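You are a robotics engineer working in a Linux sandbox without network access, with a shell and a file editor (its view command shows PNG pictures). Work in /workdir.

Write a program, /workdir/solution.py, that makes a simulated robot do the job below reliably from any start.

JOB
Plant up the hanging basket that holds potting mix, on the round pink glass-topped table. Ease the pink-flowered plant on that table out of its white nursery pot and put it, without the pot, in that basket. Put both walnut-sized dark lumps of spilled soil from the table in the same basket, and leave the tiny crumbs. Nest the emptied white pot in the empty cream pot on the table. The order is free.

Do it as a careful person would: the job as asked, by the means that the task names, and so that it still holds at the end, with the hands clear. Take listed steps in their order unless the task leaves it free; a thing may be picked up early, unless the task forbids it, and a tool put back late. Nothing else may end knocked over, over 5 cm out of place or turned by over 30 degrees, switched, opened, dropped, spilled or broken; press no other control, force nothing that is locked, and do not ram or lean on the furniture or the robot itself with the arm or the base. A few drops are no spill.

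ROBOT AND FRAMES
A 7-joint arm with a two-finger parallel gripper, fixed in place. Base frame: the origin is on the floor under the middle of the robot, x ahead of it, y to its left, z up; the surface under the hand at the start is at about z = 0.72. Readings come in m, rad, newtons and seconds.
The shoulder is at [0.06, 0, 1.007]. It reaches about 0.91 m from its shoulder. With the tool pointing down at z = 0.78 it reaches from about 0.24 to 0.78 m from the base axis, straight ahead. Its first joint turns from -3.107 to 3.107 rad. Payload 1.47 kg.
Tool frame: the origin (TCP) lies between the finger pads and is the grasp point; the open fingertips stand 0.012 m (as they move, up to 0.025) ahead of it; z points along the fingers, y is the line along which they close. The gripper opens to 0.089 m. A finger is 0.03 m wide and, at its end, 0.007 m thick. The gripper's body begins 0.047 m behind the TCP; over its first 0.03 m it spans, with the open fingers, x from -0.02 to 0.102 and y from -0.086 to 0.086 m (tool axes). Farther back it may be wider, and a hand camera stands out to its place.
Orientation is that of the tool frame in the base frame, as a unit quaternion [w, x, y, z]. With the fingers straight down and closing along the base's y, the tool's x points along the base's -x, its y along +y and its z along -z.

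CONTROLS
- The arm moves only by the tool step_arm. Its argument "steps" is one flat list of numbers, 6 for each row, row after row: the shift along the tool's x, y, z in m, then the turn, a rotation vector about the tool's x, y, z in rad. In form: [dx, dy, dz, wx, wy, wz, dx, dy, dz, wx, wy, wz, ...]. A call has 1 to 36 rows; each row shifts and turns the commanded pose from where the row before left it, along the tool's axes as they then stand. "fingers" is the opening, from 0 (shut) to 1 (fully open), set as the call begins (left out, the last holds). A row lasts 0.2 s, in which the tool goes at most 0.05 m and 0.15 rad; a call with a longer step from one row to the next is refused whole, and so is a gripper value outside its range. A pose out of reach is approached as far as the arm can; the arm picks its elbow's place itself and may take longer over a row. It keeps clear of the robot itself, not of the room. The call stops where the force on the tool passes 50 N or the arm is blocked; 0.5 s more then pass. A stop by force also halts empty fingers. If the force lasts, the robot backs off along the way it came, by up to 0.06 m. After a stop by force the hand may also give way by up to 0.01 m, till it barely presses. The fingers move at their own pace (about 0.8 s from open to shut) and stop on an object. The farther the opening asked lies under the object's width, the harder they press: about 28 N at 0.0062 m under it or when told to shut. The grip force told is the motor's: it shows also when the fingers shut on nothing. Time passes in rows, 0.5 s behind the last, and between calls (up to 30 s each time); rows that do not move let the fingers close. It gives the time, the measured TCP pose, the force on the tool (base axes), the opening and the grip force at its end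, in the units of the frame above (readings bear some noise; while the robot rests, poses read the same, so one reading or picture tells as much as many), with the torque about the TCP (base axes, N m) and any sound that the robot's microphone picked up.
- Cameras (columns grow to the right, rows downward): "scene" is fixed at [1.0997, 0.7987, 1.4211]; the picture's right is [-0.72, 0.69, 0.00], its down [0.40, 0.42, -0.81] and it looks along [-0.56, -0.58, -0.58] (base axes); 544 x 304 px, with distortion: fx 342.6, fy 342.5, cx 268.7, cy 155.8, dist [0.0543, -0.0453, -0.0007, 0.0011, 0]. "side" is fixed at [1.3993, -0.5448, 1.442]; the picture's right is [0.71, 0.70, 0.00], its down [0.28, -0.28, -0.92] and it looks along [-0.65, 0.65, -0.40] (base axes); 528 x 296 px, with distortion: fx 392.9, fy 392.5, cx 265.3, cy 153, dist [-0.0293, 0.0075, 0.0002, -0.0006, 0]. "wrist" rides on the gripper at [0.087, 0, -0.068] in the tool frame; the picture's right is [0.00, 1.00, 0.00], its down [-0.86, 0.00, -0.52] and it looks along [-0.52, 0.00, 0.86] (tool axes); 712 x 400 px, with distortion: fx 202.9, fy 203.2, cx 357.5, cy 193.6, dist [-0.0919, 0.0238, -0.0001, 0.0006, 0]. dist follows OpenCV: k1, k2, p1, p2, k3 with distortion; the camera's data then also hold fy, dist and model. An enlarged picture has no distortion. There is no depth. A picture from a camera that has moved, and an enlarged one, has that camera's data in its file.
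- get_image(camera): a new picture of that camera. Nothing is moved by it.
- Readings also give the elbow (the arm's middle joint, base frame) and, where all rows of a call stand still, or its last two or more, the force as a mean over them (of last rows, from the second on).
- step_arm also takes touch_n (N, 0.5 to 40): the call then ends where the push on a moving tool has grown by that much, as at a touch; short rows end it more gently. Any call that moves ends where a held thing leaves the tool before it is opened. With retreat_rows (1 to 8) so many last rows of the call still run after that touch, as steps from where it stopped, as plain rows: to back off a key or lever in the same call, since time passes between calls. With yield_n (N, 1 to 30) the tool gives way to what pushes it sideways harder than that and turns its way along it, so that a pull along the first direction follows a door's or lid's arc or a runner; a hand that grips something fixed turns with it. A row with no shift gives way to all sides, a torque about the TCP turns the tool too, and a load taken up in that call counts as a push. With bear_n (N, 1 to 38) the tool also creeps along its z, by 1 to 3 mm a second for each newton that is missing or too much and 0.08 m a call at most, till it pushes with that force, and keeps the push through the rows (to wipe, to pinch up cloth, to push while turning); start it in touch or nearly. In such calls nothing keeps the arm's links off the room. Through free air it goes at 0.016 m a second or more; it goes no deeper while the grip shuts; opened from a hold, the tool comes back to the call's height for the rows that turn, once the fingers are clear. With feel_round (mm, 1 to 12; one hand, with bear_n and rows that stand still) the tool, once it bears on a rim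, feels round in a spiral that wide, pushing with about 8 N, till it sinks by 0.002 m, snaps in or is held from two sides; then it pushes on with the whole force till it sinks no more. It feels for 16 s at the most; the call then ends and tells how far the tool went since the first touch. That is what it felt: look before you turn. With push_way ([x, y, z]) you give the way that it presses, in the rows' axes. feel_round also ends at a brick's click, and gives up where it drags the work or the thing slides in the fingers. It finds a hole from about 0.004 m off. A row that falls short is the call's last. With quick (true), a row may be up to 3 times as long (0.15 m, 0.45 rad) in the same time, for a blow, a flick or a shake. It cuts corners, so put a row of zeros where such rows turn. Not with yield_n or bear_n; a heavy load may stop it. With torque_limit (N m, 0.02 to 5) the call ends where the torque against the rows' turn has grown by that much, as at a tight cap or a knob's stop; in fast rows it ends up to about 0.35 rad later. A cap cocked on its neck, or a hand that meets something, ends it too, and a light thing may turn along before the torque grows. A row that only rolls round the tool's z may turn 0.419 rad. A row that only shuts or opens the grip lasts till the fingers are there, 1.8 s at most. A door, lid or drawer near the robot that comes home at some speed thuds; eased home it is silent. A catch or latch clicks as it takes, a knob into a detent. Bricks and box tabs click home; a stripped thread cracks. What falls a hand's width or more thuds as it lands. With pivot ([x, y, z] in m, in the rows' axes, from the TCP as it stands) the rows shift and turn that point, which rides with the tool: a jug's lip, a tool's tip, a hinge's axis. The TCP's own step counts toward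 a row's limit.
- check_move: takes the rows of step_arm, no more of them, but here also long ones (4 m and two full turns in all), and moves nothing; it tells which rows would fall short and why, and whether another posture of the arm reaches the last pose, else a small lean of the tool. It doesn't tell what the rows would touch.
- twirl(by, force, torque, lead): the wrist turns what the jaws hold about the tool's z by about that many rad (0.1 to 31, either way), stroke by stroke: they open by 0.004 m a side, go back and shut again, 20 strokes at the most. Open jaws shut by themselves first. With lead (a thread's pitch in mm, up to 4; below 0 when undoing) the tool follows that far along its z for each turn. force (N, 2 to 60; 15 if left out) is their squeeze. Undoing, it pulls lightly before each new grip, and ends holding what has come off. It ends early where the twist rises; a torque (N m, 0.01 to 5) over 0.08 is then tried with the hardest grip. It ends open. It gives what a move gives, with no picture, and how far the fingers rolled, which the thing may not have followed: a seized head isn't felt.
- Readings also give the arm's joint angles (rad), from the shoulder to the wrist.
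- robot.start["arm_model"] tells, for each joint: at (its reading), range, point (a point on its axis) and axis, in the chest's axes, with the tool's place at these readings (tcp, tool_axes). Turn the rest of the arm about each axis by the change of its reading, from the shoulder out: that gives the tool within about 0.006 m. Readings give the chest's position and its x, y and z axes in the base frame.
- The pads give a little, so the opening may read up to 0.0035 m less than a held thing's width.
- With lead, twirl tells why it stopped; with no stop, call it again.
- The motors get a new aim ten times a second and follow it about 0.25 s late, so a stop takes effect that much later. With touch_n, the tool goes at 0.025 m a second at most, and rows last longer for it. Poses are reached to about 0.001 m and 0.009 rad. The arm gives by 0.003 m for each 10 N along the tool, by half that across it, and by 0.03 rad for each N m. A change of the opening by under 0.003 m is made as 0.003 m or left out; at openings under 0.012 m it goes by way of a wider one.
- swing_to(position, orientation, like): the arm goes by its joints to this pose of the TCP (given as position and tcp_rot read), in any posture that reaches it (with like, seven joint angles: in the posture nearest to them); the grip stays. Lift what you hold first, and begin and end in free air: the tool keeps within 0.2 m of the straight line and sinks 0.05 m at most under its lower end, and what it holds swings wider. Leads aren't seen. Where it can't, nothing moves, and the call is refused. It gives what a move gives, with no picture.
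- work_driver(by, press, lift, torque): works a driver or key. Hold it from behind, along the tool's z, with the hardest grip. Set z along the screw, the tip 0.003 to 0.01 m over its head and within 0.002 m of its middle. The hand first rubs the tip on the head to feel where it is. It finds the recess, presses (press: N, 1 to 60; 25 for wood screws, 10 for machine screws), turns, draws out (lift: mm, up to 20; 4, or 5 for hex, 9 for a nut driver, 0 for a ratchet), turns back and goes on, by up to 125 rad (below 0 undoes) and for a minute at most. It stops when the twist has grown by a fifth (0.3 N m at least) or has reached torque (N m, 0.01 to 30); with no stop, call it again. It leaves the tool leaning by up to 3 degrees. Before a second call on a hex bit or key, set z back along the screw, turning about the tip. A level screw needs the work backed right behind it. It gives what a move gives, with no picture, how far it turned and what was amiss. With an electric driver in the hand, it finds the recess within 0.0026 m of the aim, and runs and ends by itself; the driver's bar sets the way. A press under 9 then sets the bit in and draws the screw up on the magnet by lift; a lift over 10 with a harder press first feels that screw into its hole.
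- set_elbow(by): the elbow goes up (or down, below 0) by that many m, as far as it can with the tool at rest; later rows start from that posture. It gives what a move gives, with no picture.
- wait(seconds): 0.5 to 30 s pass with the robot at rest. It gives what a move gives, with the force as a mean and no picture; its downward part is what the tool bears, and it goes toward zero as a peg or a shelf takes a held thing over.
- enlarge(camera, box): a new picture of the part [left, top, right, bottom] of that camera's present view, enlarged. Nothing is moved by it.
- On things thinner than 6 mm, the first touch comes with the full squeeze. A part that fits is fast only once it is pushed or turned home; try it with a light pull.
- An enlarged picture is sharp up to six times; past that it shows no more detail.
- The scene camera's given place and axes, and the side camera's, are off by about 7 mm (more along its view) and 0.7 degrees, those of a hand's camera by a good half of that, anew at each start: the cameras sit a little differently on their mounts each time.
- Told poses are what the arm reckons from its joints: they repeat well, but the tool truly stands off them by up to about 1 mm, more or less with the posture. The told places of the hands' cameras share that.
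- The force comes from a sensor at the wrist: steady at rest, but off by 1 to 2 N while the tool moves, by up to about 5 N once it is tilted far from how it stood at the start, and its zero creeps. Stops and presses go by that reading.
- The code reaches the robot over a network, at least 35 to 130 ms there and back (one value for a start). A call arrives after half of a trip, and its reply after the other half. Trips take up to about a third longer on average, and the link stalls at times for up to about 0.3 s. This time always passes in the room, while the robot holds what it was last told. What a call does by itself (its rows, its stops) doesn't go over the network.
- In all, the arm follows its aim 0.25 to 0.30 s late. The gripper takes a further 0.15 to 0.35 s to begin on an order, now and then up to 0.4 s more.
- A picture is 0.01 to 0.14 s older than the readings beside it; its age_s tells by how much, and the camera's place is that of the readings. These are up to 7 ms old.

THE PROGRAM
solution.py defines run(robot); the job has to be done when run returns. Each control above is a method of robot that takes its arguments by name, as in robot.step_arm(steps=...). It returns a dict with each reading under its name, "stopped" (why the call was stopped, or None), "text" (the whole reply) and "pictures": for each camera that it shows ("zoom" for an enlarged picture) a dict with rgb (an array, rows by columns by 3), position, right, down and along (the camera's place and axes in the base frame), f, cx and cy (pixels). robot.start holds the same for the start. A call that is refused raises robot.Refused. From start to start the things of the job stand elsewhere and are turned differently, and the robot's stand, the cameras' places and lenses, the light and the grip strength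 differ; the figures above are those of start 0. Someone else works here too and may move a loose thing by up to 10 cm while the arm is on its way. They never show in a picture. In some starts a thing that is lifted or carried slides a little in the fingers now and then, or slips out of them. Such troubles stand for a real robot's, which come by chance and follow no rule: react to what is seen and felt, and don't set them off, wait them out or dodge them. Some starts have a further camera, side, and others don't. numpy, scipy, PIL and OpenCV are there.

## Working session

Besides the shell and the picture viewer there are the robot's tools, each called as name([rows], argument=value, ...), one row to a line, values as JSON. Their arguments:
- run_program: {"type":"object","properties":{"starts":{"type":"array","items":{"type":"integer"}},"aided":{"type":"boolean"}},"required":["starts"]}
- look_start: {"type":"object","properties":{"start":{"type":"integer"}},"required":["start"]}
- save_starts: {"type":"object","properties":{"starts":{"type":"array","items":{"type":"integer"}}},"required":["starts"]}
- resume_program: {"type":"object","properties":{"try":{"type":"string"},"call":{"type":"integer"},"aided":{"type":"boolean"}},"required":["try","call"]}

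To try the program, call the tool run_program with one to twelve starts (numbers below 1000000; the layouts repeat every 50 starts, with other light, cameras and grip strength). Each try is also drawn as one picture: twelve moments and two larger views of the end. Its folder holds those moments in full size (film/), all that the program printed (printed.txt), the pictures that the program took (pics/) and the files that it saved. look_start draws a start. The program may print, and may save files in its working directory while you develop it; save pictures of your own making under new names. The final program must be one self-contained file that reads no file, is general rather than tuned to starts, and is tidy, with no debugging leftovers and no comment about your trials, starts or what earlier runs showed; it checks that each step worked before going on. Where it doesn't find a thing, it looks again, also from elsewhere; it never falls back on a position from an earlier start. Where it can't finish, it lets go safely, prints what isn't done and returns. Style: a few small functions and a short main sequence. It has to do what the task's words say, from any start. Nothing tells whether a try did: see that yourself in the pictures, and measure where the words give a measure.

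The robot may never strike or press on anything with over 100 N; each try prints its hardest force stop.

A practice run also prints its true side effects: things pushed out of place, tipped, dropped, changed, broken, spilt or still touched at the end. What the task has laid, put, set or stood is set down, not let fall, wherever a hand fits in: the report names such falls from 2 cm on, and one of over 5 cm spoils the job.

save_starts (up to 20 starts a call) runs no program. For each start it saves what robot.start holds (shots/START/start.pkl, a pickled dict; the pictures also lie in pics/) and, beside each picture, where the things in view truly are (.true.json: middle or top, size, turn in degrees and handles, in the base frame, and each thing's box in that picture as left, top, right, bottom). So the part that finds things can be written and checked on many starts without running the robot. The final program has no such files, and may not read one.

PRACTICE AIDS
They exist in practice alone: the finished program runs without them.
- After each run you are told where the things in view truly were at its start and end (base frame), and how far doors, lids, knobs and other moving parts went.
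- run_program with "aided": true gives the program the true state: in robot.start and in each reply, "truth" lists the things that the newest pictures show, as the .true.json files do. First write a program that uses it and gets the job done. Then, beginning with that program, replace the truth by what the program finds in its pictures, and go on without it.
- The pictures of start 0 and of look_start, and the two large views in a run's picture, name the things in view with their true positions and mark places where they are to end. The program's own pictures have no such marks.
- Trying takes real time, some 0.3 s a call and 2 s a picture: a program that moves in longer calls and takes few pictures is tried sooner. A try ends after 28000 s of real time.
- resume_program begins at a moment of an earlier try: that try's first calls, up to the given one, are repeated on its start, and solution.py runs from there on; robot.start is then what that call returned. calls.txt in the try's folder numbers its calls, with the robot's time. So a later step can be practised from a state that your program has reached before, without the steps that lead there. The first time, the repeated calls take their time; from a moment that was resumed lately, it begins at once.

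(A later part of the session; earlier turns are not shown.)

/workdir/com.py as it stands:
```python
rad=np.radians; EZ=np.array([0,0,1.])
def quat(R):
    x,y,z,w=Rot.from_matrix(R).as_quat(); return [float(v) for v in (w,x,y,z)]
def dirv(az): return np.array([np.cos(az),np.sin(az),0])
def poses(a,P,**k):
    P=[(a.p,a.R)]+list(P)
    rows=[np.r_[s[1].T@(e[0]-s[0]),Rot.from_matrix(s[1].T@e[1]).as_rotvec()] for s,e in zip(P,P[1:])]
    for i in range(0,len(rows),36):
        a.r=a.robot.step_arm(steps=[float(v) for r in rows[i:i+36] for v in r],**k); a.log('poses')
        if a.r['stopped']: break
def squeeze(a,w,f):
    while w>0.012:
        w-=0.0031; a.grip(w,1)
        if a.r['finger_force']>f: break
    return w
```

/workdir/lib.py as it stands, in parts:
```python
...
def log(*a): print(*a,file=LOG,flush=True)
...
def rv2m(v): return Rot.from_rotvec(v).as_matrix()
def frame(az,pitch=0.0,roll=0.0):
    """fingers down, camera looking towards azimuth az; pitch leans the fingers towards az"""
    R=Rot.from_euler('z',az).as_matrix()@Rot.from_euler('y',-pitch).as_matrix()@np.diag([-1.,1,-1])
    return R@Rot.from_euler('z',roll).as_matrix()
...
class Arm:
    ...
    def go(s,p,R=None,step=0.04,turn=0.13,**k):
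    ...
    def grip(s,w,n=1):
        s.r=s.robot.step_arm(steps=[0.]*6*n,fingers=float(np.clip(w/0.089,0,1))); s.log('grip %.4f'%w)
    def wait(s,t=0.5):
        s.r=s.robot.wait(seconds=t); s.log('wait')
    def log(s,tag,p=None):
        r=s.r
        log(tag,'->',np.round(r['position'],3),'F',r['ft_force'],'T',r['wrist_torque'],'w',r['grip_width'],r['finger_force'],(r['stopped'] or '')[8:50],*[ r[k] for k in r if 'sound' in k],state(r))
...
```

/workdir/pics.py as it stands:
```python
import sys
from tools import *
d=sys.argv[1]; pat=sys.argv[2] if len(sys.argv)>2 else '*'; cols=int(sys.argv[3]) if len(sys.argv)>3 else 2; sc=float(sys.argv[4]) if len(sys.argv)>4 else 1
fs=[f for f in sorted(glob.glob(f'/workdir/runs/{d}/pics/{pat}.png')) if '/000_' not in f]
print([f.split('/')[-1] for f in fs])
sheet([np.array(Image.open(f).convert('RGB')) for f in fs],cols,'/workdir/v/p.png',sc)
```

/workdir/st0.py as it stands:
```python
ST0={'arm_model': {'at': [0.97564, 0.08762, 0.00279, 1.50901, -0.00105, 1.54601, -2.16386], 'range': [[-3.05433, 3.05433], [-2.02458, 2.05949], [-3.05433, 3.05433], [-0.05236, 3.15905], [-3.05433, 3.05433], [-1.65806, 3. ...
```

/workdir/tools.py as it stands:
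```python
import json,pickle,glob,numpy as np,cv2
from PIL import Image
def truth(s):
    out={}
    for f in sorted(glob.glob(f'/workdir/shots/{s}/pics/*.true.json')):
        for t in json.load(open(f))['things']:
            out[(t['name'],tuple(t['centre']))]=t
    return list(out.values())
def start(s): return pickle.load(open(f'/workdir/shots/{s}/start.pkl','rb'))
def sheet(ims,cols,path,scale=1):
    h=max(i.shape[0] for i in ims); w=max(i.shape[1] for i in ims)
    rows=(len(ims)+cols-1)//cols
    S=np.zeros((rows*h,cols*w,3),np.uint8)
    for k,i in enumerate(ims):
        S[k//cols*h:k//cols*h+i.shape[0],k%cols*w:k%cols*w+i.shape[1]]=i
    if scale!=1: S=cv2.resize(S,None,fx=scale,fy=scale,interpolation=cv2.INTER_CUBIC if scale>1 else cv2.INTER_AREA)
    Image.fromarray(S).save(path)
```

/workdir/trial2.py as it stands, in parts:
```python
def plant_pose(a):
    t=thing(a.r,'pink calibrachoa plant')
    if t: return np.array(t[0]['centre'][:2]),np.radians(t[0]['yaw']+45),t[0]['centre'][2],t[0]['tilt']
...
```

```bash
cd /workdir; python3 -c "
import numpy as np
for n,s in zip('abcd',(0,32,24,44)):
    a=np.load('runs/008_start%d/probe.npy'%s); print(n,'r=',' '.join('%4d'%(r*1000) for r in a[:12,1]))
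    for t in (-0.06,-0.03,0,0.03,0.06):
        b=a[np.abs(a[:,0]-t)<1e-6]; print('%4d'%(t*1000),' '.join('%3d%s'%(r[2]*1000,'abcd'[np.abs(r[3:7]).argmax()] if np.abs(r[3:7]).max()>0.15 else ' ') for r in b))
"; cat runs/018_start0/printed.txt | head -12 | cut -c1-150;  cat runs/018_start32/printed.txt | head -8 | cut -c1-150
```

```text
a r=  -12    0   12   24   36   48   60   72   84   96  108  120
 -60 942  944d 945d 946d 946d 949d 945d 940a 939a 921  892a 878a
 -30 940d 940  948a 951a 955a 956a 955a 955a 953a 936a 910a 891a
   0 958  954  955a 959a 966a 968a 970a 969a 969  957a 930a 906a
  30 956b 961b 964b 966b 958a 964a 971a 971a 975a 956a 925a 918a
  60 958b 965b 969b 968b 958b 944b 929a 934a 932a 893a 876  872a
b r=  -12    0   12   24   36   48   60   72   84   96  108  120
 -60 959a 965  971a 974a 968a 942b 940b 926b 906b 874  872  873 
 -30 960a 965a 968a 960a 961b 969b 966b 958b 949b 939b 925b 893b
   0 952a 956c 954c 950b 964b 970b 964b 958b 950b 940b 931b 923b
  30 955c 959c 958  956c 950c 953b 953b 953b 950b 943  935b 919b
  60 949  953  957  957  954c 943c 937b 937b 934b 933b 932b 904b
c r=  -12    0   12   24   36   48   60   72   84   96  108  120
 -60 971b 967  959b 951b 944b 942c 942c 942c 940c 932c 924c 913c
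 -30 971b 966b 957b 955c 957  958c 958  952c 943c 932  921c 909c
   0 957a 954c 958c 960  959  958c 954c 947c 939c 927c 916c 905c
  30 947a 942  941d 939c 946c 946  940c 935c 929c 921c 910c 899c
  60 946  944  942  940  939d 932d 922d 910c 913c 912c 904c 891c
 0.907 w 0.000 21 [1.1 0.2 3.9] 12 9 15 7 [0.412, 0.157, 0.777] y-45 t2 
 0.906 w 0.029 0 [1.1 0.1 4.8] 23 9 20 8 [0.407, 0.158, 0.778] y-45 t2 
 0.903 w 0.070 0 [0.6 0.  3.1] 30 9 21 4 [0.406, 0.156, 0.783] y-46 t3 
 0.904 w 0.090 0 [-0.3  0.3  0.6] 30 8 20 1 [0.406, 0.152, 0.784] y-42 t4 
 0.899 w 0.092 0 [-0.5  0.4  3.2] 27 8 21 1 [0.407, 0.152, 0.78] y-42 t3 
 0.898 w 0.091 0 [-0.9  0.2  3.2] 28 8 20 1 [0.408, 0.151, 0.78] y-42 t3 
 0.898 w 0.091 0 [-0.2  0.3  4. ] 28 8 21 1 [0.407, 0.151, 0.78] y-42 t3 
 0.898 w 0.091 0 [-0.2  0.7  3.7] 28 8 21 1 [0.407, 0.151, 0.78] y-42 t3 
 0.898 w 0.091 0 [0.1 0.8 4.1] 28 8 20 1 [0.408, 0.15, 0.78] y-42 t3 
 0.898 w 0.091 0 [0.5 0.  4.2] 28 8 20 1 [0.408, 0.15, 0.779] y-42 t3 
 0.897 w 0.091 0 [0.4 0.7 3.9] 29 9 20 1 [0.408, 0.15, 0.779] y-42 t3 
c 0.910 w 0.000 20 [ 0.7 -0.9  2.2] 11 3 15 10 [0.409, 0.158, 0.776] y-51 t1 
 o 0.910 w 0.035 0 [-0.1  0.5  1.2] 26 7 19 8 [0.407, 0.163, 0.779] y-71 t2 
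c 0.901 w 0.000 22 [0.9 0.4 2.3] 17 7 14 12 [0.405, 0.163, 0.776] y-69 t1 
 o 0.902 w 0.035 0 [0.9 0.5 4.1] 28 10 20 10 [0.408, 0.162, 0.78] y-75 t2 
c 0.891 w 0.000 0 [1.  0.4 4.3] 19 14 16 11 [0.407, 0.162, 0.777] y-74 t2 
 o 0.890 w 0.035 0 [ 1.1 -0.1  3.3] 28 16 20 11 [0.408, 0.16, 0.781] y-76 t3 
c 0.885 w 0.000 1 [ 3.4 -0.6 10.5] 22 15 17 11 [0.406, 0.161, 0.777] y-76 t2 
 o 0.887 w 0.035 0 [1.4 0.3 3.2] 30 17 20 11 [0.408, 0.16, 0.781] y-77 t3 Traceback (most recent call last):
  File "<string>", line 4, in <module>
    a=np.load('runs/008_start%d/probe.npy'%s); print(n,'r=',' '.join('%4d'%(r*1000) for r in a[:12,1]))
    fid = stack.enter_context(open(os.fspath(file), "rb"))
                              ~~~~^^^^^^^^^^^^^^^^^^^^^^^
FileNotFoundError: [Errno 2] No such file or directory: 'runs/008_start44/probe.npy'
```

```bash
cd /workdir
cat > e20.py <<'E'
def scoop(a,az,pitch=42,h=0.025,send=0.012):
    P=np.r_[plant_pose(a)[0],0.72+h]; u=dirv(az); R=frame(az,rad(pitch))
    a.go(P-0.16*u+[0,0,0.3],R,fingers=1.0); a.go(P-0.12*u+[0,0,0.05],R,step=0.02); a.go(P-0.09*u,R,step=0.01); log(a.q)
    a.robot.get_image(camera='wrist')
    for s in np.r_[-0.06,-0.04,np.arange(-0.03,send+0.001,0.007)]: a.go(P+s*u,R,step=0.004)
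    a.robot.get_image(camera='wrist'); a.robot.enlarge(camera='side',box=[110,100,270,200])
    a.grip(0.08); a.grip(0.074); a.wait()
    E=P*[1,1,0]+0.0375*u+[0,0,0.72]; ax=np.cross(EZ,u); p0=a.p
    for t0 in range(0,50,10):
        poses(a,[(E+rv2m(ax*rad(t))@(p0-E),rv2m(ax*rad(t))@R) for t in np.arange(t0+2,t0+10.1,2)])
    a.robot.get_image(camera='wrist'); a.robot.enlarge(camera='side',box=[110,100,270,200]); a.wait()
def run(robot):
    a=Arm(robot)
    scoop(a,rad(-55))
E
cat lib.py st0.py trial2.py com.py e20.py > solution.py
```

```text
(no output)
```

resume_program(try="runs/030_start0", call=57, aided=true)

```text
start 0: the program ran to its end; ended at 158 s after 26 calls; force stops 0; side effects: pink main pot tipped; soil crumb was pushed out of place; picture: runs/032_start0/film.png
truly, at the start (base frame, m): pink calibrachoa plant middle [0.413, 0.158, 0.776], turned -45.0 degrees; planted hanging basket middle [0.679, 0.379, 0.798], turned -35.0 degrees; soil clod middle [0.441, -0.01, 0.736], turned 29.0 degrees; soil clod middle [0.57, 0.038, 0.732], turned -29.0 degrees; pink calibrachoa nursery pot middle [0.413, 0.158, 0.781], turned -165.0 degrees; spare nursery pot middle [0.707, 0.057, 0.781], turned -45.0 degrees; plant label middle [0.417, 0.374, 0.89], turned 51.0 degrees; plant food jar lid middle [0.395, 0.393, 0.88], turned -39.0 degrees; pink calibrachoa shoots middle [0.412, 0.221, 0.901], turned to 0.2 degrees (shut 0.0, open -50.0); plant food jar middle [0.395, 0.393, 0.803], turned -39.0 degrees; pink calibrachoa shoots middle [0.343, 0.167, 0.874], turned to 0.2 degrees (shut 0.0, open -50.0); pink calibrachoa shoots middle [0.473, 0.154, 0.904], turned to 0.1 degrees (shut 0.0, open -50.0); pink calibrachoa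 shoots middle [0.419, 0.096, 0.896], turned to 0.1 degrees (shut 0.0, open -50.0); basket hanger hook middle [0.481, 0.474, 0.723], turned 15.0 degrees
truly, at the end (base frame, m): pink calibrachoa plant middle [0.485, -0.047, 0.764], turned -17.0 degrees; planted hanging basket middle [0.679, 0.379, 0.798], turned -35.0 degrees; soil clod middle [0.596, 0.398, 0.804], turned 38.0 degrees; soil clod middle [0.715, 0.289, 0.827], turned -23.0 degrees; pink calibrachoa nursery pot middle [0.485, -0.043, 0.767], turned 171.0 degrees; spare nursery pot middle [0.708, 0.057, 0.781], turned -46.0 degrees; soil crumb middle [0.374, 0.117, 0.725], turned -47.0 degrees; soil crumb middle [0.382, 0.219, 0.725], turned -45.0 degrees; soil crumb middle [0.328, 0.209, 0.724], turned -46.0 degrees; soil crumb middle [0.326, 0.242, 0.724], turned -45.0 degrees; soil crumb middle [0.339, 0.305, 0.724], turned -45.0 degrees; pink calibrachoa shoots middle [0.397, -0.127, 0.783], turned to 0.4 degrees (shut 0.0, open -50.0); basket hanger cord middle [0.498, 0.392, 0.723]; plant food jar middle [0.397, 0.396, 0.803], turned -38.0 degrees; plant label middle [0.419, 0.376, 0.89], turned 52.0 degrees; pink calibrachoa shoots middle [0.466, -0.17, 0.714], turned to 1.5 degrees (shut 0.0, open -50.0)
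truly, parts that move: pink calibrachoa shoots turns from 0 (shut) to -50 (open) degrees: 0.2 at the start, 0.2 to 0.2 on the way, 0.2 at the end; pink calibrachoa shoots turns from 0 (shut) to -50 (open) degrees: 0.2 at the start, 0.2 to 0.2 on the way, 0.2 at the end; pink calibrachoa shoots turns from 0 (shut) to -50 (open) degrees: 0.1 at the start, 0.1 to 0.1 on the way, 0.1 at the end; pink calibrachoa shoots turns from 0 (shut) to -50 (open) degrees: 0.1 at the start, 0.1 to 0.1 on the way, 0.1 at the end; pink calibrachoa shoots turns from 0 (shut) to -50 (open) degrees: 0.6 at the start, -0.1 to 0.6 on the way, -0.1 at the end; pink calibrachoa shoots turns from 0 (shut) to -50 (open) degrees: 0.5 at the start, 0.2 to 0.5 on the way, 0.2 at the end; pink calibrachoa shoots turns from 0 (shut) to -50 (open) degrees: 0.2 at the start, 0.2 to 0.2 on the way, 0.2 at the end; pink calibrachoa shoots turns from 0 (shut) to -50 (open) degrees: 0.1 at the start, 0.1 to 0.1 on the way, 0.1 at the end
```

```bash
cd /workdir; cut -c1-200 runs/032_start0/log.txt | sed 's/ T \[[^]]*\]//'; tail -1 runs/032_start0/calls.txt; python3 pics.py 032_start0 '*' 3 0.7
```

```text
go -> [0.322 0.29  1.045] F [-0.4, -2.1, -0.1] w 0.0887 0.1  | pl [0.413, 0.158, 0.776] y-45 t0 pot [0.413, 0.158, 0.781] t0 sh 0.1 0.2 0.2 0.1
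go -> [0.343 0.256 0.794] F [-0.4, -1.6, 0.1] w 0.0887 0.0  | pl [0.42, 0.133, 0.776] y-38 t0 pot [0.419, 0.134, 0.781] t0 sh 0.2 0.6 0.5 0.1
go -> [0.361 0.232 0.745] F [-0.3, -1.5, 1.6] w 0.0887 0.4  | pl [0.42, 0.133, 0.776] y-38 t0 pot [0.419, 0.134, 0.781] t0 sh 0.2 0.6 0.5 0.1
[ 0.546  0.44   0.438  2.313 -1.018  1.079 -0.398]
go -> [0.379 0.208 0.745] F [0.0, -1.7, 0.3] w 0.0887 0.1  | pl [0.42, 0.133, 0.776] y-38 t0 pot [0.419, 0.134, 0.781] t0 sh 0.2 0.6 0.5 -
go -> [0.389 0.19  0.745] F [-0.1, -1.8, 0.3] w 0.0887 0.0  | pl [0.42, 0.133, 0.776] y-38 t0 pot [0.419, 0.134, 0.781] t0 sh 0.2 -0.1 0.5 0.1
go -> [0.396 0.182 0.745] F [-0.1, -2.0, 0.1] w 0.0887 0.0  | pl [0.42, 0.132, 0.776] y-38 t0 pot [0.419, 0.134, 0.781] t0 sh 0.2 -2.6 0.2 0.1
go -> [0.4   0.177 0.746] F [-0.4, -1.3, -0.2] w 0.0887 0.0  | pl [0.42, 0.132, 0.776] y-38 t0 pot [0.419, 0.134, 0.781] t0 sh 0.2 -4.4 -2.0 0.1
go -> [0.403 0.171 0.745] F [-1.1, -0.5, 2.5] w 0.0887 0.2  | pl [0.42, 0.13, 0.777] y-36 t1 pot [0.419, 0.133, 0.782] t1 sh 0.2 -4.7 -1.9 0.1
go -> [0.408 0.165 0.745] F [-0.6, -1.6, 3.2] w 0.0887 0.3  | pl [0.431, 0.113, 0.776] y-39 t0 pot [0.43, 0.115, 0.781] t0 sh 0.2 -2.6 0.2 0.2
go -> [0.412 0.16  0.745] F [-0.9, -0.6, 2.2] w 0.0887 0.0  | pl [0.431, 0.113, 0.776] y-38 t0 pot [0.43, 0.115, 0.781] t0 sh 0.2 -4.2 -1.0 0.2
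go -> [0.416 0.154 0.745] F [-1.2, 0.1, 3.0] w 0.0887 0.1  | pl [0.431, 0.112, 0.777] y-37 t1 pot [0.431, 0.114, 0.782] t1 sh 0.2 -4.8 -1.7 0.2
go -> [0.42  0.147 0.745] F [0.4, -1.2, 2.0] w 0.0887 0.1  | pl [0.442, 0.097, 0.776] y-39 t0 pot [0.441, 0.099, 0.781] t0 sh 0.2 -3.1 0.2 0.2
grip 0.0800 -> [0.42  0.148 0.744] F [-0.3, -1.8, -0.1] w 0.0799 0.1  | pl [0.442, 0.097, 0.776] y-39 t0 pot [0.441, 0.099, 0.781] t0 sh 0.3 -2.5 0.2 0.2
grip 0.0740 -> [0.42  0.148 0.744] F [-0.1, -1.9, 0.2] w 0.074 0.1  | pl [0.443, 0.096, 0.776] y-39 t0 pot [0.443, 0.099, 0.781] t0 sh 0.3 -2.2 0.2 0.2
wait -> [0.42  0.148 0.744] F [-0.2, -1.9, 0.1] w 0.074 0.0  | pl [0.443, 0.096, 0.776] y-39 t0 pot [0.443, 0.099, 0.781] t0 sh 0.3 -2.2 0.2 0.2
poses -> [0.423 0.144 0.749] F [-0.4, -0.9, 0.1] w 0.074 0.0  | pl [0.447, 0.089, 0.78] y-38 t6 pot [0.446, 0.091, 0.785] t6 sh 0.3 -4.6 -0.9 0.2
poses -> [0.426 0.139 0.75 ] F [-0.5, -0.6, 0.1] w 0.074 0.4  | pl [0.453, 0.081, 0.784] y-39 t15 pot [0.452, 0.082, 0.789] t15 sh 0.3 -3.4 -0.5 0.2
poses -> [0.429 0.136 0.753] F [0.1, -0.6, 0.0] w 0.074 0.0  | pl [0.459, 0.072, 0.786] y-39 t24 pot [0.458, 0.072, 0.791] t24 sh 0.3 -1.1 -0.4 0.2
poses -> [0.433 0.131 0.755] F [0.1, -0.5, 0.3] w 0.074 0.1  | pl [0.485, -0.047, 0.764] y-17 t84 pot [0.485, -0.043, 0.767] t83 sh - -1.9 0.4 1.5
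poses -> [0.436 0.125 0.755] F [0.3, 0.0, 0.1] w 0.074 0.1  | pl [0.485, -0.047, 0.764] y-17 t84 pot [0.485, -0.043, 0.767] t83 sh - -1.9 0.4 1.5
wait -> [0.436 0.125 0.755] F [0.2, 0.1, 0.2] w 0.074 0.1  | pl [0.485, -0.047, 0.764] y-17 t84 pot [0.485, -0.043, 0.767] t83 sh - - 0.4 1.5
83 157.8 s wait
['084_wrist.png', '095_wrist.png', '096_zoom.png', '107_wrist.png', '108_zoom.png']
```

View /workdir/v/p.png

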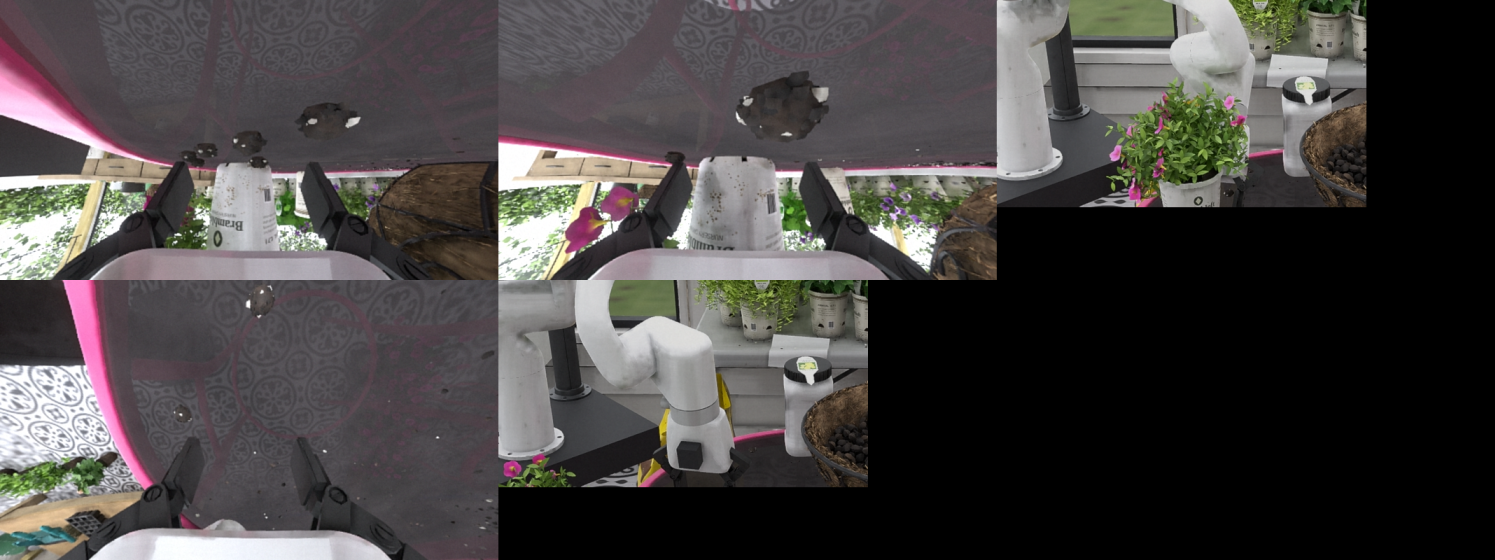

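```bash
cd /workdir; echo ------; cat lib.py; echo ------; cat trial2.py; echo -----; cat com.py; ls
```

```text
------
import numpy as np, cv2, json
from scipy.spatial.transform import Rotation as Rot
LOG=open('log.txt','w')
def log(*a): print(*a,file=LOG,flush=True)
def rot_of(r):
    w,x,y,z=r['tcp_rot']; return Rot.from_quat([x,y,z,w]).as_matrix()
def rv2m(v): return Rot.from_rotvec(v).as_matrix()
def frame(az,pitch=0.0,roll=0.0):
    """fingers down, camera looking towards azimuth az; pitch leans the fingers towards az"""
    R=Rot.from_euler('z',az).as_matrix()@Rot.from_euler('y',-pitch).as_matrix()@np.diag([-1.,1,-1])
    return R@Rot.from_euler('z',roll).as_matrix()
class Kin:
    def __init__(s,st):
        m=st['arm_model']; c=np.array(st['chest position'])
        s.at=np.array(m['at']); s.lim=np.array(m['range']); s.pt=np.array(m['point'])+c
        s.ax=np.array(m['axis']); s.ax/=np.linalg.norm(s.ax,axis=1)[:,None]
        s.p0=np.array(st['position']); s.R0=rot_of(st)
    def fk(s,q):
        R=np.eye(3); t=np.zeros(3); P=[];A=[]
        for Ri,pt,ax in zip(rv2m(s.ax*(q-s.at)[:,None]),s.pt,s.ax):
            P.append(R@pt+t); A.append(R@ax)
            t=t+R@(pt-Ri@pt); R=R@Ri
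        return R@s.p0+t,R@s.R0,np.array(P),np.array(A)
    def ik(s,q,p,R,n=4):
        q=np.array(q,float)
        for _ in range(n):
            pc,Rc,P,A=s.fk(q)
            e=np.r_[p-pc,0.3*Rot.from_matrix(R@Rc.T).as_rotvec()]
            J=np.vstack([np.cross(A,pc-P).T,0.3*A.T]); J[:,2]*=0.3
            d=J.T@np.linalg.solve(J@J.T+1e-4*np.eye(6),e); d[2]*=0.3
            q+=d*min(1,0.4/max(np.abs(d).max(),1e-9))
        return q,np.linalg.norm(e)
class Arm:
    def __init__(s,robot):
        s.robot=robot; s.r=robot.start; s.kin=Kin(robot.start if 'arm_model' in robot.start and robot.start['time_s']==0 else ST0)
    @property
    def p(s): return np.array(s.r['position'])
    @property
    def R(s): return rot_of(s.r)
    @property
    def q(s): return np.array(s.r['joint angles'])
    @property
    def F(s): return np.array(s.r['ft_force'])
    def path(s,p,R,step,turn):
        p0,R0=s.p,s.R; p=np.array(p,float)
        c=np.cross(R0[:,2],R[:,2]); sw=c/max(np.linalg.norm(c),1e-9)*np.arctan2(np.linalg.norm(c),R0[:,2]@R[:,2])
        tw=Rot.from_matrix((rv2m(sw)@R0).T@R).as_rotvec()[2]
        pose=lambda u,tw:(p0+u*(p-p0),rv2m(sw*u)@R0@rv2m([0,0,tw*u]))
        if np.linalg.norm(sw)+abs(tw)>0.1 or np.linalg.norm(p-p0)>0.1:
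            q=s.q
            for u in np.linspace(0,1,9)[1:]: q,_=s.kin.ik(q,*pose(u,tw),2)
            if abs(q[6])>np.pi+0.1: tw-=np.sign(q[6])*2*np.pi
        n=max(1,int(np.ceil(max(np.linalg.norm(p-p0)/step,np.hypot(np.linalg.norm(sw),tw)/turn))))
        return [pose(i/n,tw) for i in range(n+1)]
    def go(s,p,R=None,step=0.04,turn=0.13,**k):
        R=s.R if R is None else R
        P=s.path(p,R,step,turn)
        rows=[np.r_[a[1].T@(b[0]-a[0]),Rot.from_matrix(a[1].T@b[1]).as_rotvec()] for a,b in zip(P,P[1:])]
        for i in range(0,len(rows),36):
            s.r=s.robot.step_arm(steps=[float(v) for r in rows[i:i+36] for v in r],**k)
            if s.r['stopped']: break
        s.log('go',p)
        e=np.linalg.norm(s.p-p); er=np.linalg.norm(Rot.from_matrix(s.R.T@R).as_rotvec())
        if not s.r['stopped'] and (e>0.006 or er>0.04): log('   SHORT',round(e,3),round(er,3),s.r['joint angles'],s.r['text'][:200].replace('\n',' '))
        return s.r
    def grip(s,w,n=1):
        s.r=s.robot.step_arm(steps=[0.]*6*n,fingers=float(np.clip(w/0.089,0,1))); s.log('grip %.4f'%w)
    def wait(s,t=0.5):
        s.r=s.robot.wait(seconds=t); s.log('wait')
    def log(s,tag,p=None):
        r=s.r
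        log(tag,'->',np.round(r['position'],3),'F',r['ft_force'],'T',r['wrist_torque'],'w',r['grip_width'],r['finger_force'],(r['stopped'] or '')[8:50],*[ r[k] for k in r if 'sound' in k],state(r))
def thing(r,name):
    return [t for t in r.get('truth',[]) if t['name']==name]
def state(r):
    pl=thing(r,'pink calibrachoa plant'); po=thing(r,'pink calibrachoa nursery pot'); sh=thing(r,'pink calibrachoa shoots')
    if not pl: return ''
    pl=pl[0]; o={}
    for t in sh:
        d=np.array(t['pivot'])-pl['centre']; ax=t['axis']
        o[int(round((np.degrees(np.arctan2(-ax[0],ax[1]))-pl['yaw']-45)/90))%4]=t['now']
    return '| pl %s y%d t%d'%(pl['centre'],pl['yaw'],pl['tilt'])+(' pot %s t%d'%(po[0]['centre'],po[0]['tilt']) if po else '')+' sh '+' '.join(str(o.get(i,'-')) for i in range(4))
def which(robot):
    import pickle
    return STARTS[round(robot.start['position'][0],3),round(robot.start['position'][1],3)]
STARTS= {(0.338, 0.413): 0, (0.377, 0.272): 1, (0.359, -0.105): 2, (0.373, 0.01): 3, (0.213, 0.411): 4, (0.387, 0.055): 5, (0.391, -0.043): 6, (0.364, 0.018): 7, (0.366, 0.139): 8, (0.294, 0.126): 9, (0.291, 0.36): 10, (0.336, 0.415): 11, (0.44, 0.185): 12, (0.335, 0.143): 13, (0.417, 0.25): 14, (0.354, -0.101): 15, (0.39, -0.028): 16, (0.38, -0.043): 17, (0.361, 0.152): 18, (0.383, -0.08): 19, (0.397, 0.253): 20, (0.303, 0.103): 21, (0.381, 0.075): 22, (0.313, 0.215): 23, (0.185, 0.307): 24, (0.374, 0.273): 25, (0.394, 0.033): 26, (0.346, 0.406): 27, (0.251, 0.441): 28, (0.388, 0.005): 29, (0.368, 0.31): 30, (0.188, 0.413): 31, (0.352, 0.267): 32, (0.377, 0.105): 33, (0.377, 0.378): 34, (0.383, -0.083): 35, (0.216, 0.423): 36, (0.12, 0.447): 37, (0.384, 0.079): 38, (0.372, 0.121): 39, (0.22, 0.411): 40, (0.474, 0.246): 41, (0.249, 0.333): 42, (0.438, 0.176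): 43, (0.344, 0.246): 44, (0.356, 0.398): 45, (0.409, 0.051): 46, (0.383, -0.021): 47, (0.36, 0.155): 48, (0.372, 0.275): 49}
------
def plant_pose(a):
    t=thing(a.r,'pink calibrachoa plant')
    if t: return np.array(t[0]['centre'][:2]),np.radians(t[0]['yaw']+45),t[0]['centre'][2],t[0]['tilt']
def follow(a,pts,R,step,**k):
    P=[a.p]
    for p in pts:
        p0=P[-1]; n=max(1,int(np.ceil(np.linalg.norm(p-p0)/step)))
        P+=[p0+(p-p0)*(i+1)/n for i in range(n)]
    rows=[np.r_[a.R.T@(q-p),0,0,0] for p,q in zip(P,P[1:])]
    for i in range(0,len(rows),36):
        a.r=a.robot.step_arm(steps=[float(v) for r in rows[i:i+36] for v in r],**k); a.log('follow')
        if a.r['stopped']: break
def shs(a): return ' '.join(str(int(round(float(x)))) if x!='-' else x for x in state(a.r).split('sh ')[1].split())
def trial(a,x,y,ang,pitch,xin=0.0,zend=0.90,flip=False,fmax=5,lift=0.025):
    P,yaw,z0,t0=plant_pose(a)
    if t0>8 or abs(z0-0.776)>0.006: print('toppled'); return False
    Rz=Rot.from_euler('z',yaw).as_matrix(); ez=np.array([0,0,1.])
    u=Rz@np.array([np.cos(np.radians(ang)),np.sin(np.radians(ang)),0])
    pr=np.radians(pitch)
    zt=-np.cos(pr)*ez+np.sin(pr)*u; yt=np.cos(pr)*u+np.sin(pr)*ez
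    s=-1 if flip else 1
    R=np.column_stack([np.cross(s*yt,zt),s*yt,zt])
    tip=np.r_[P,0]+Rz@[x,y,0]
    tcp=lambda z: tip+[0,0,z]+0.0445*yt-0.012*zt-u*xin*np.clip((0.945-z)/0.015,0,1)
    log('TRIAL',x,y,ang,pitch,xin)
    a.go(tcp(1.03),R,fingers=1.0); a.go(tcp(0.978),R)
    F0=a.F
    follow(a,[tcp(0.945)],R,0.002,touch_n=12)
    if a.r['stopped']: print('stuck',end=' ')
    else: follow(a,[tcp(0.93),tcp(zend)],R,0.002,touch_n=fmax)
    z=(a.p-0.0445*yt+0.012*zt)[2]; F=a.F-F0; s1=shs(a)
    w=0.089
    for i in range(4):
        w-=0.007 if i==0 else 0.004
        a.grip(w,1); a.wait()
        if a.r['finger_force']>18: break
    ws=a.r['grip_width']; p=a.p; s2=shs(a)+' %dN y%d'%(a.r['finger_force'],np.degrees(plant_pose(a)[1]-yaw))
    a.go(a.p+[0,0,lift],R,step=0.005); a.wait(1)
    w=a.r['grip_width']; Q,y2,z2,t2=plant_pose(a); res='%.3f/%dN rise %d t%d sh %s'%(w,a.r['finger_force'],(z2-0.776)*1000,t2,shs(a))
    if z2>0.785:
        for d in (0.0035,0.007,0.002):
            a.grip(w-d,1); f=a.r['finger_force']; a.wait(1); z2=plant_pose(a)[2]; res+=' %dN:%d'%(f,(z2-0.776)*1000)
            if z2<0.785: break
    if z2>0.785: a.go(p,R,step=0.005,touch_n=3)
    a.grip(0.089,1); a.go(a.p-zt*0.04+[0,0,0.04],R,step=0.01)
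    Q,y2,_,_=plant_pose(a)
    print('%d %d a%d p%d in%d| z %.3f F %.1f sh %s| w %.3f sh %s| %s| mv %d %d'%(x*1e3,y*1e3,ang,pitch,xin*1e3,z,F[2],s1,ws,s2,res,np.linalg.norm(Q-P)*1e3,np.degrees(y2-yaw)))
    return True
-----
rad=np.radians; EZ=np.array([0,0,1.])
def quat(R):
    x,y,z,w=Rot.from_matrix(R).as_quat(); return [float(v) for v in (w,x,y,z)]
def dirv(az): return np.array([np.cos(az),np.sin(az),0])
def poses(a,P,**k):
    P=[(a.p,a.R)]+list(P)
    rows=[np.r_[s[1].T@(e[0]-s[0]),Rot.from_matrix(s[1].T@e[1]).as_rotvec()] for s,e in zip(P,P[1:])]
    for i in range(0,len(rows),36):
        a.r=a.robot.step_arm(steps=[float(v) for r in rows[i:i+36] for v in r],**k); a.log('poses')
        if a.r['stopped']: break
def squeeze(a,w,f):
    while w>0.012:
        w-=0.0031; a.grip(w,1)
        if a.r['finger_force']>f: break
    return w
com.py
e1.py
e10.py
e11.py
e12.py
e13.py
e14.py
e15.py
e16.py
e17.py
e18.py
e19.py
e2.py
e20.py
e3.py
e4.py
e5.py
e6.py
e7.py
e8.py
e9.py
kin1.py
lib.py
mk.sh
ortho.py
pics
pics.py
runs
shots
solution.py
st0.py
start0
tools.py
trial.py
trial2.py
v
```

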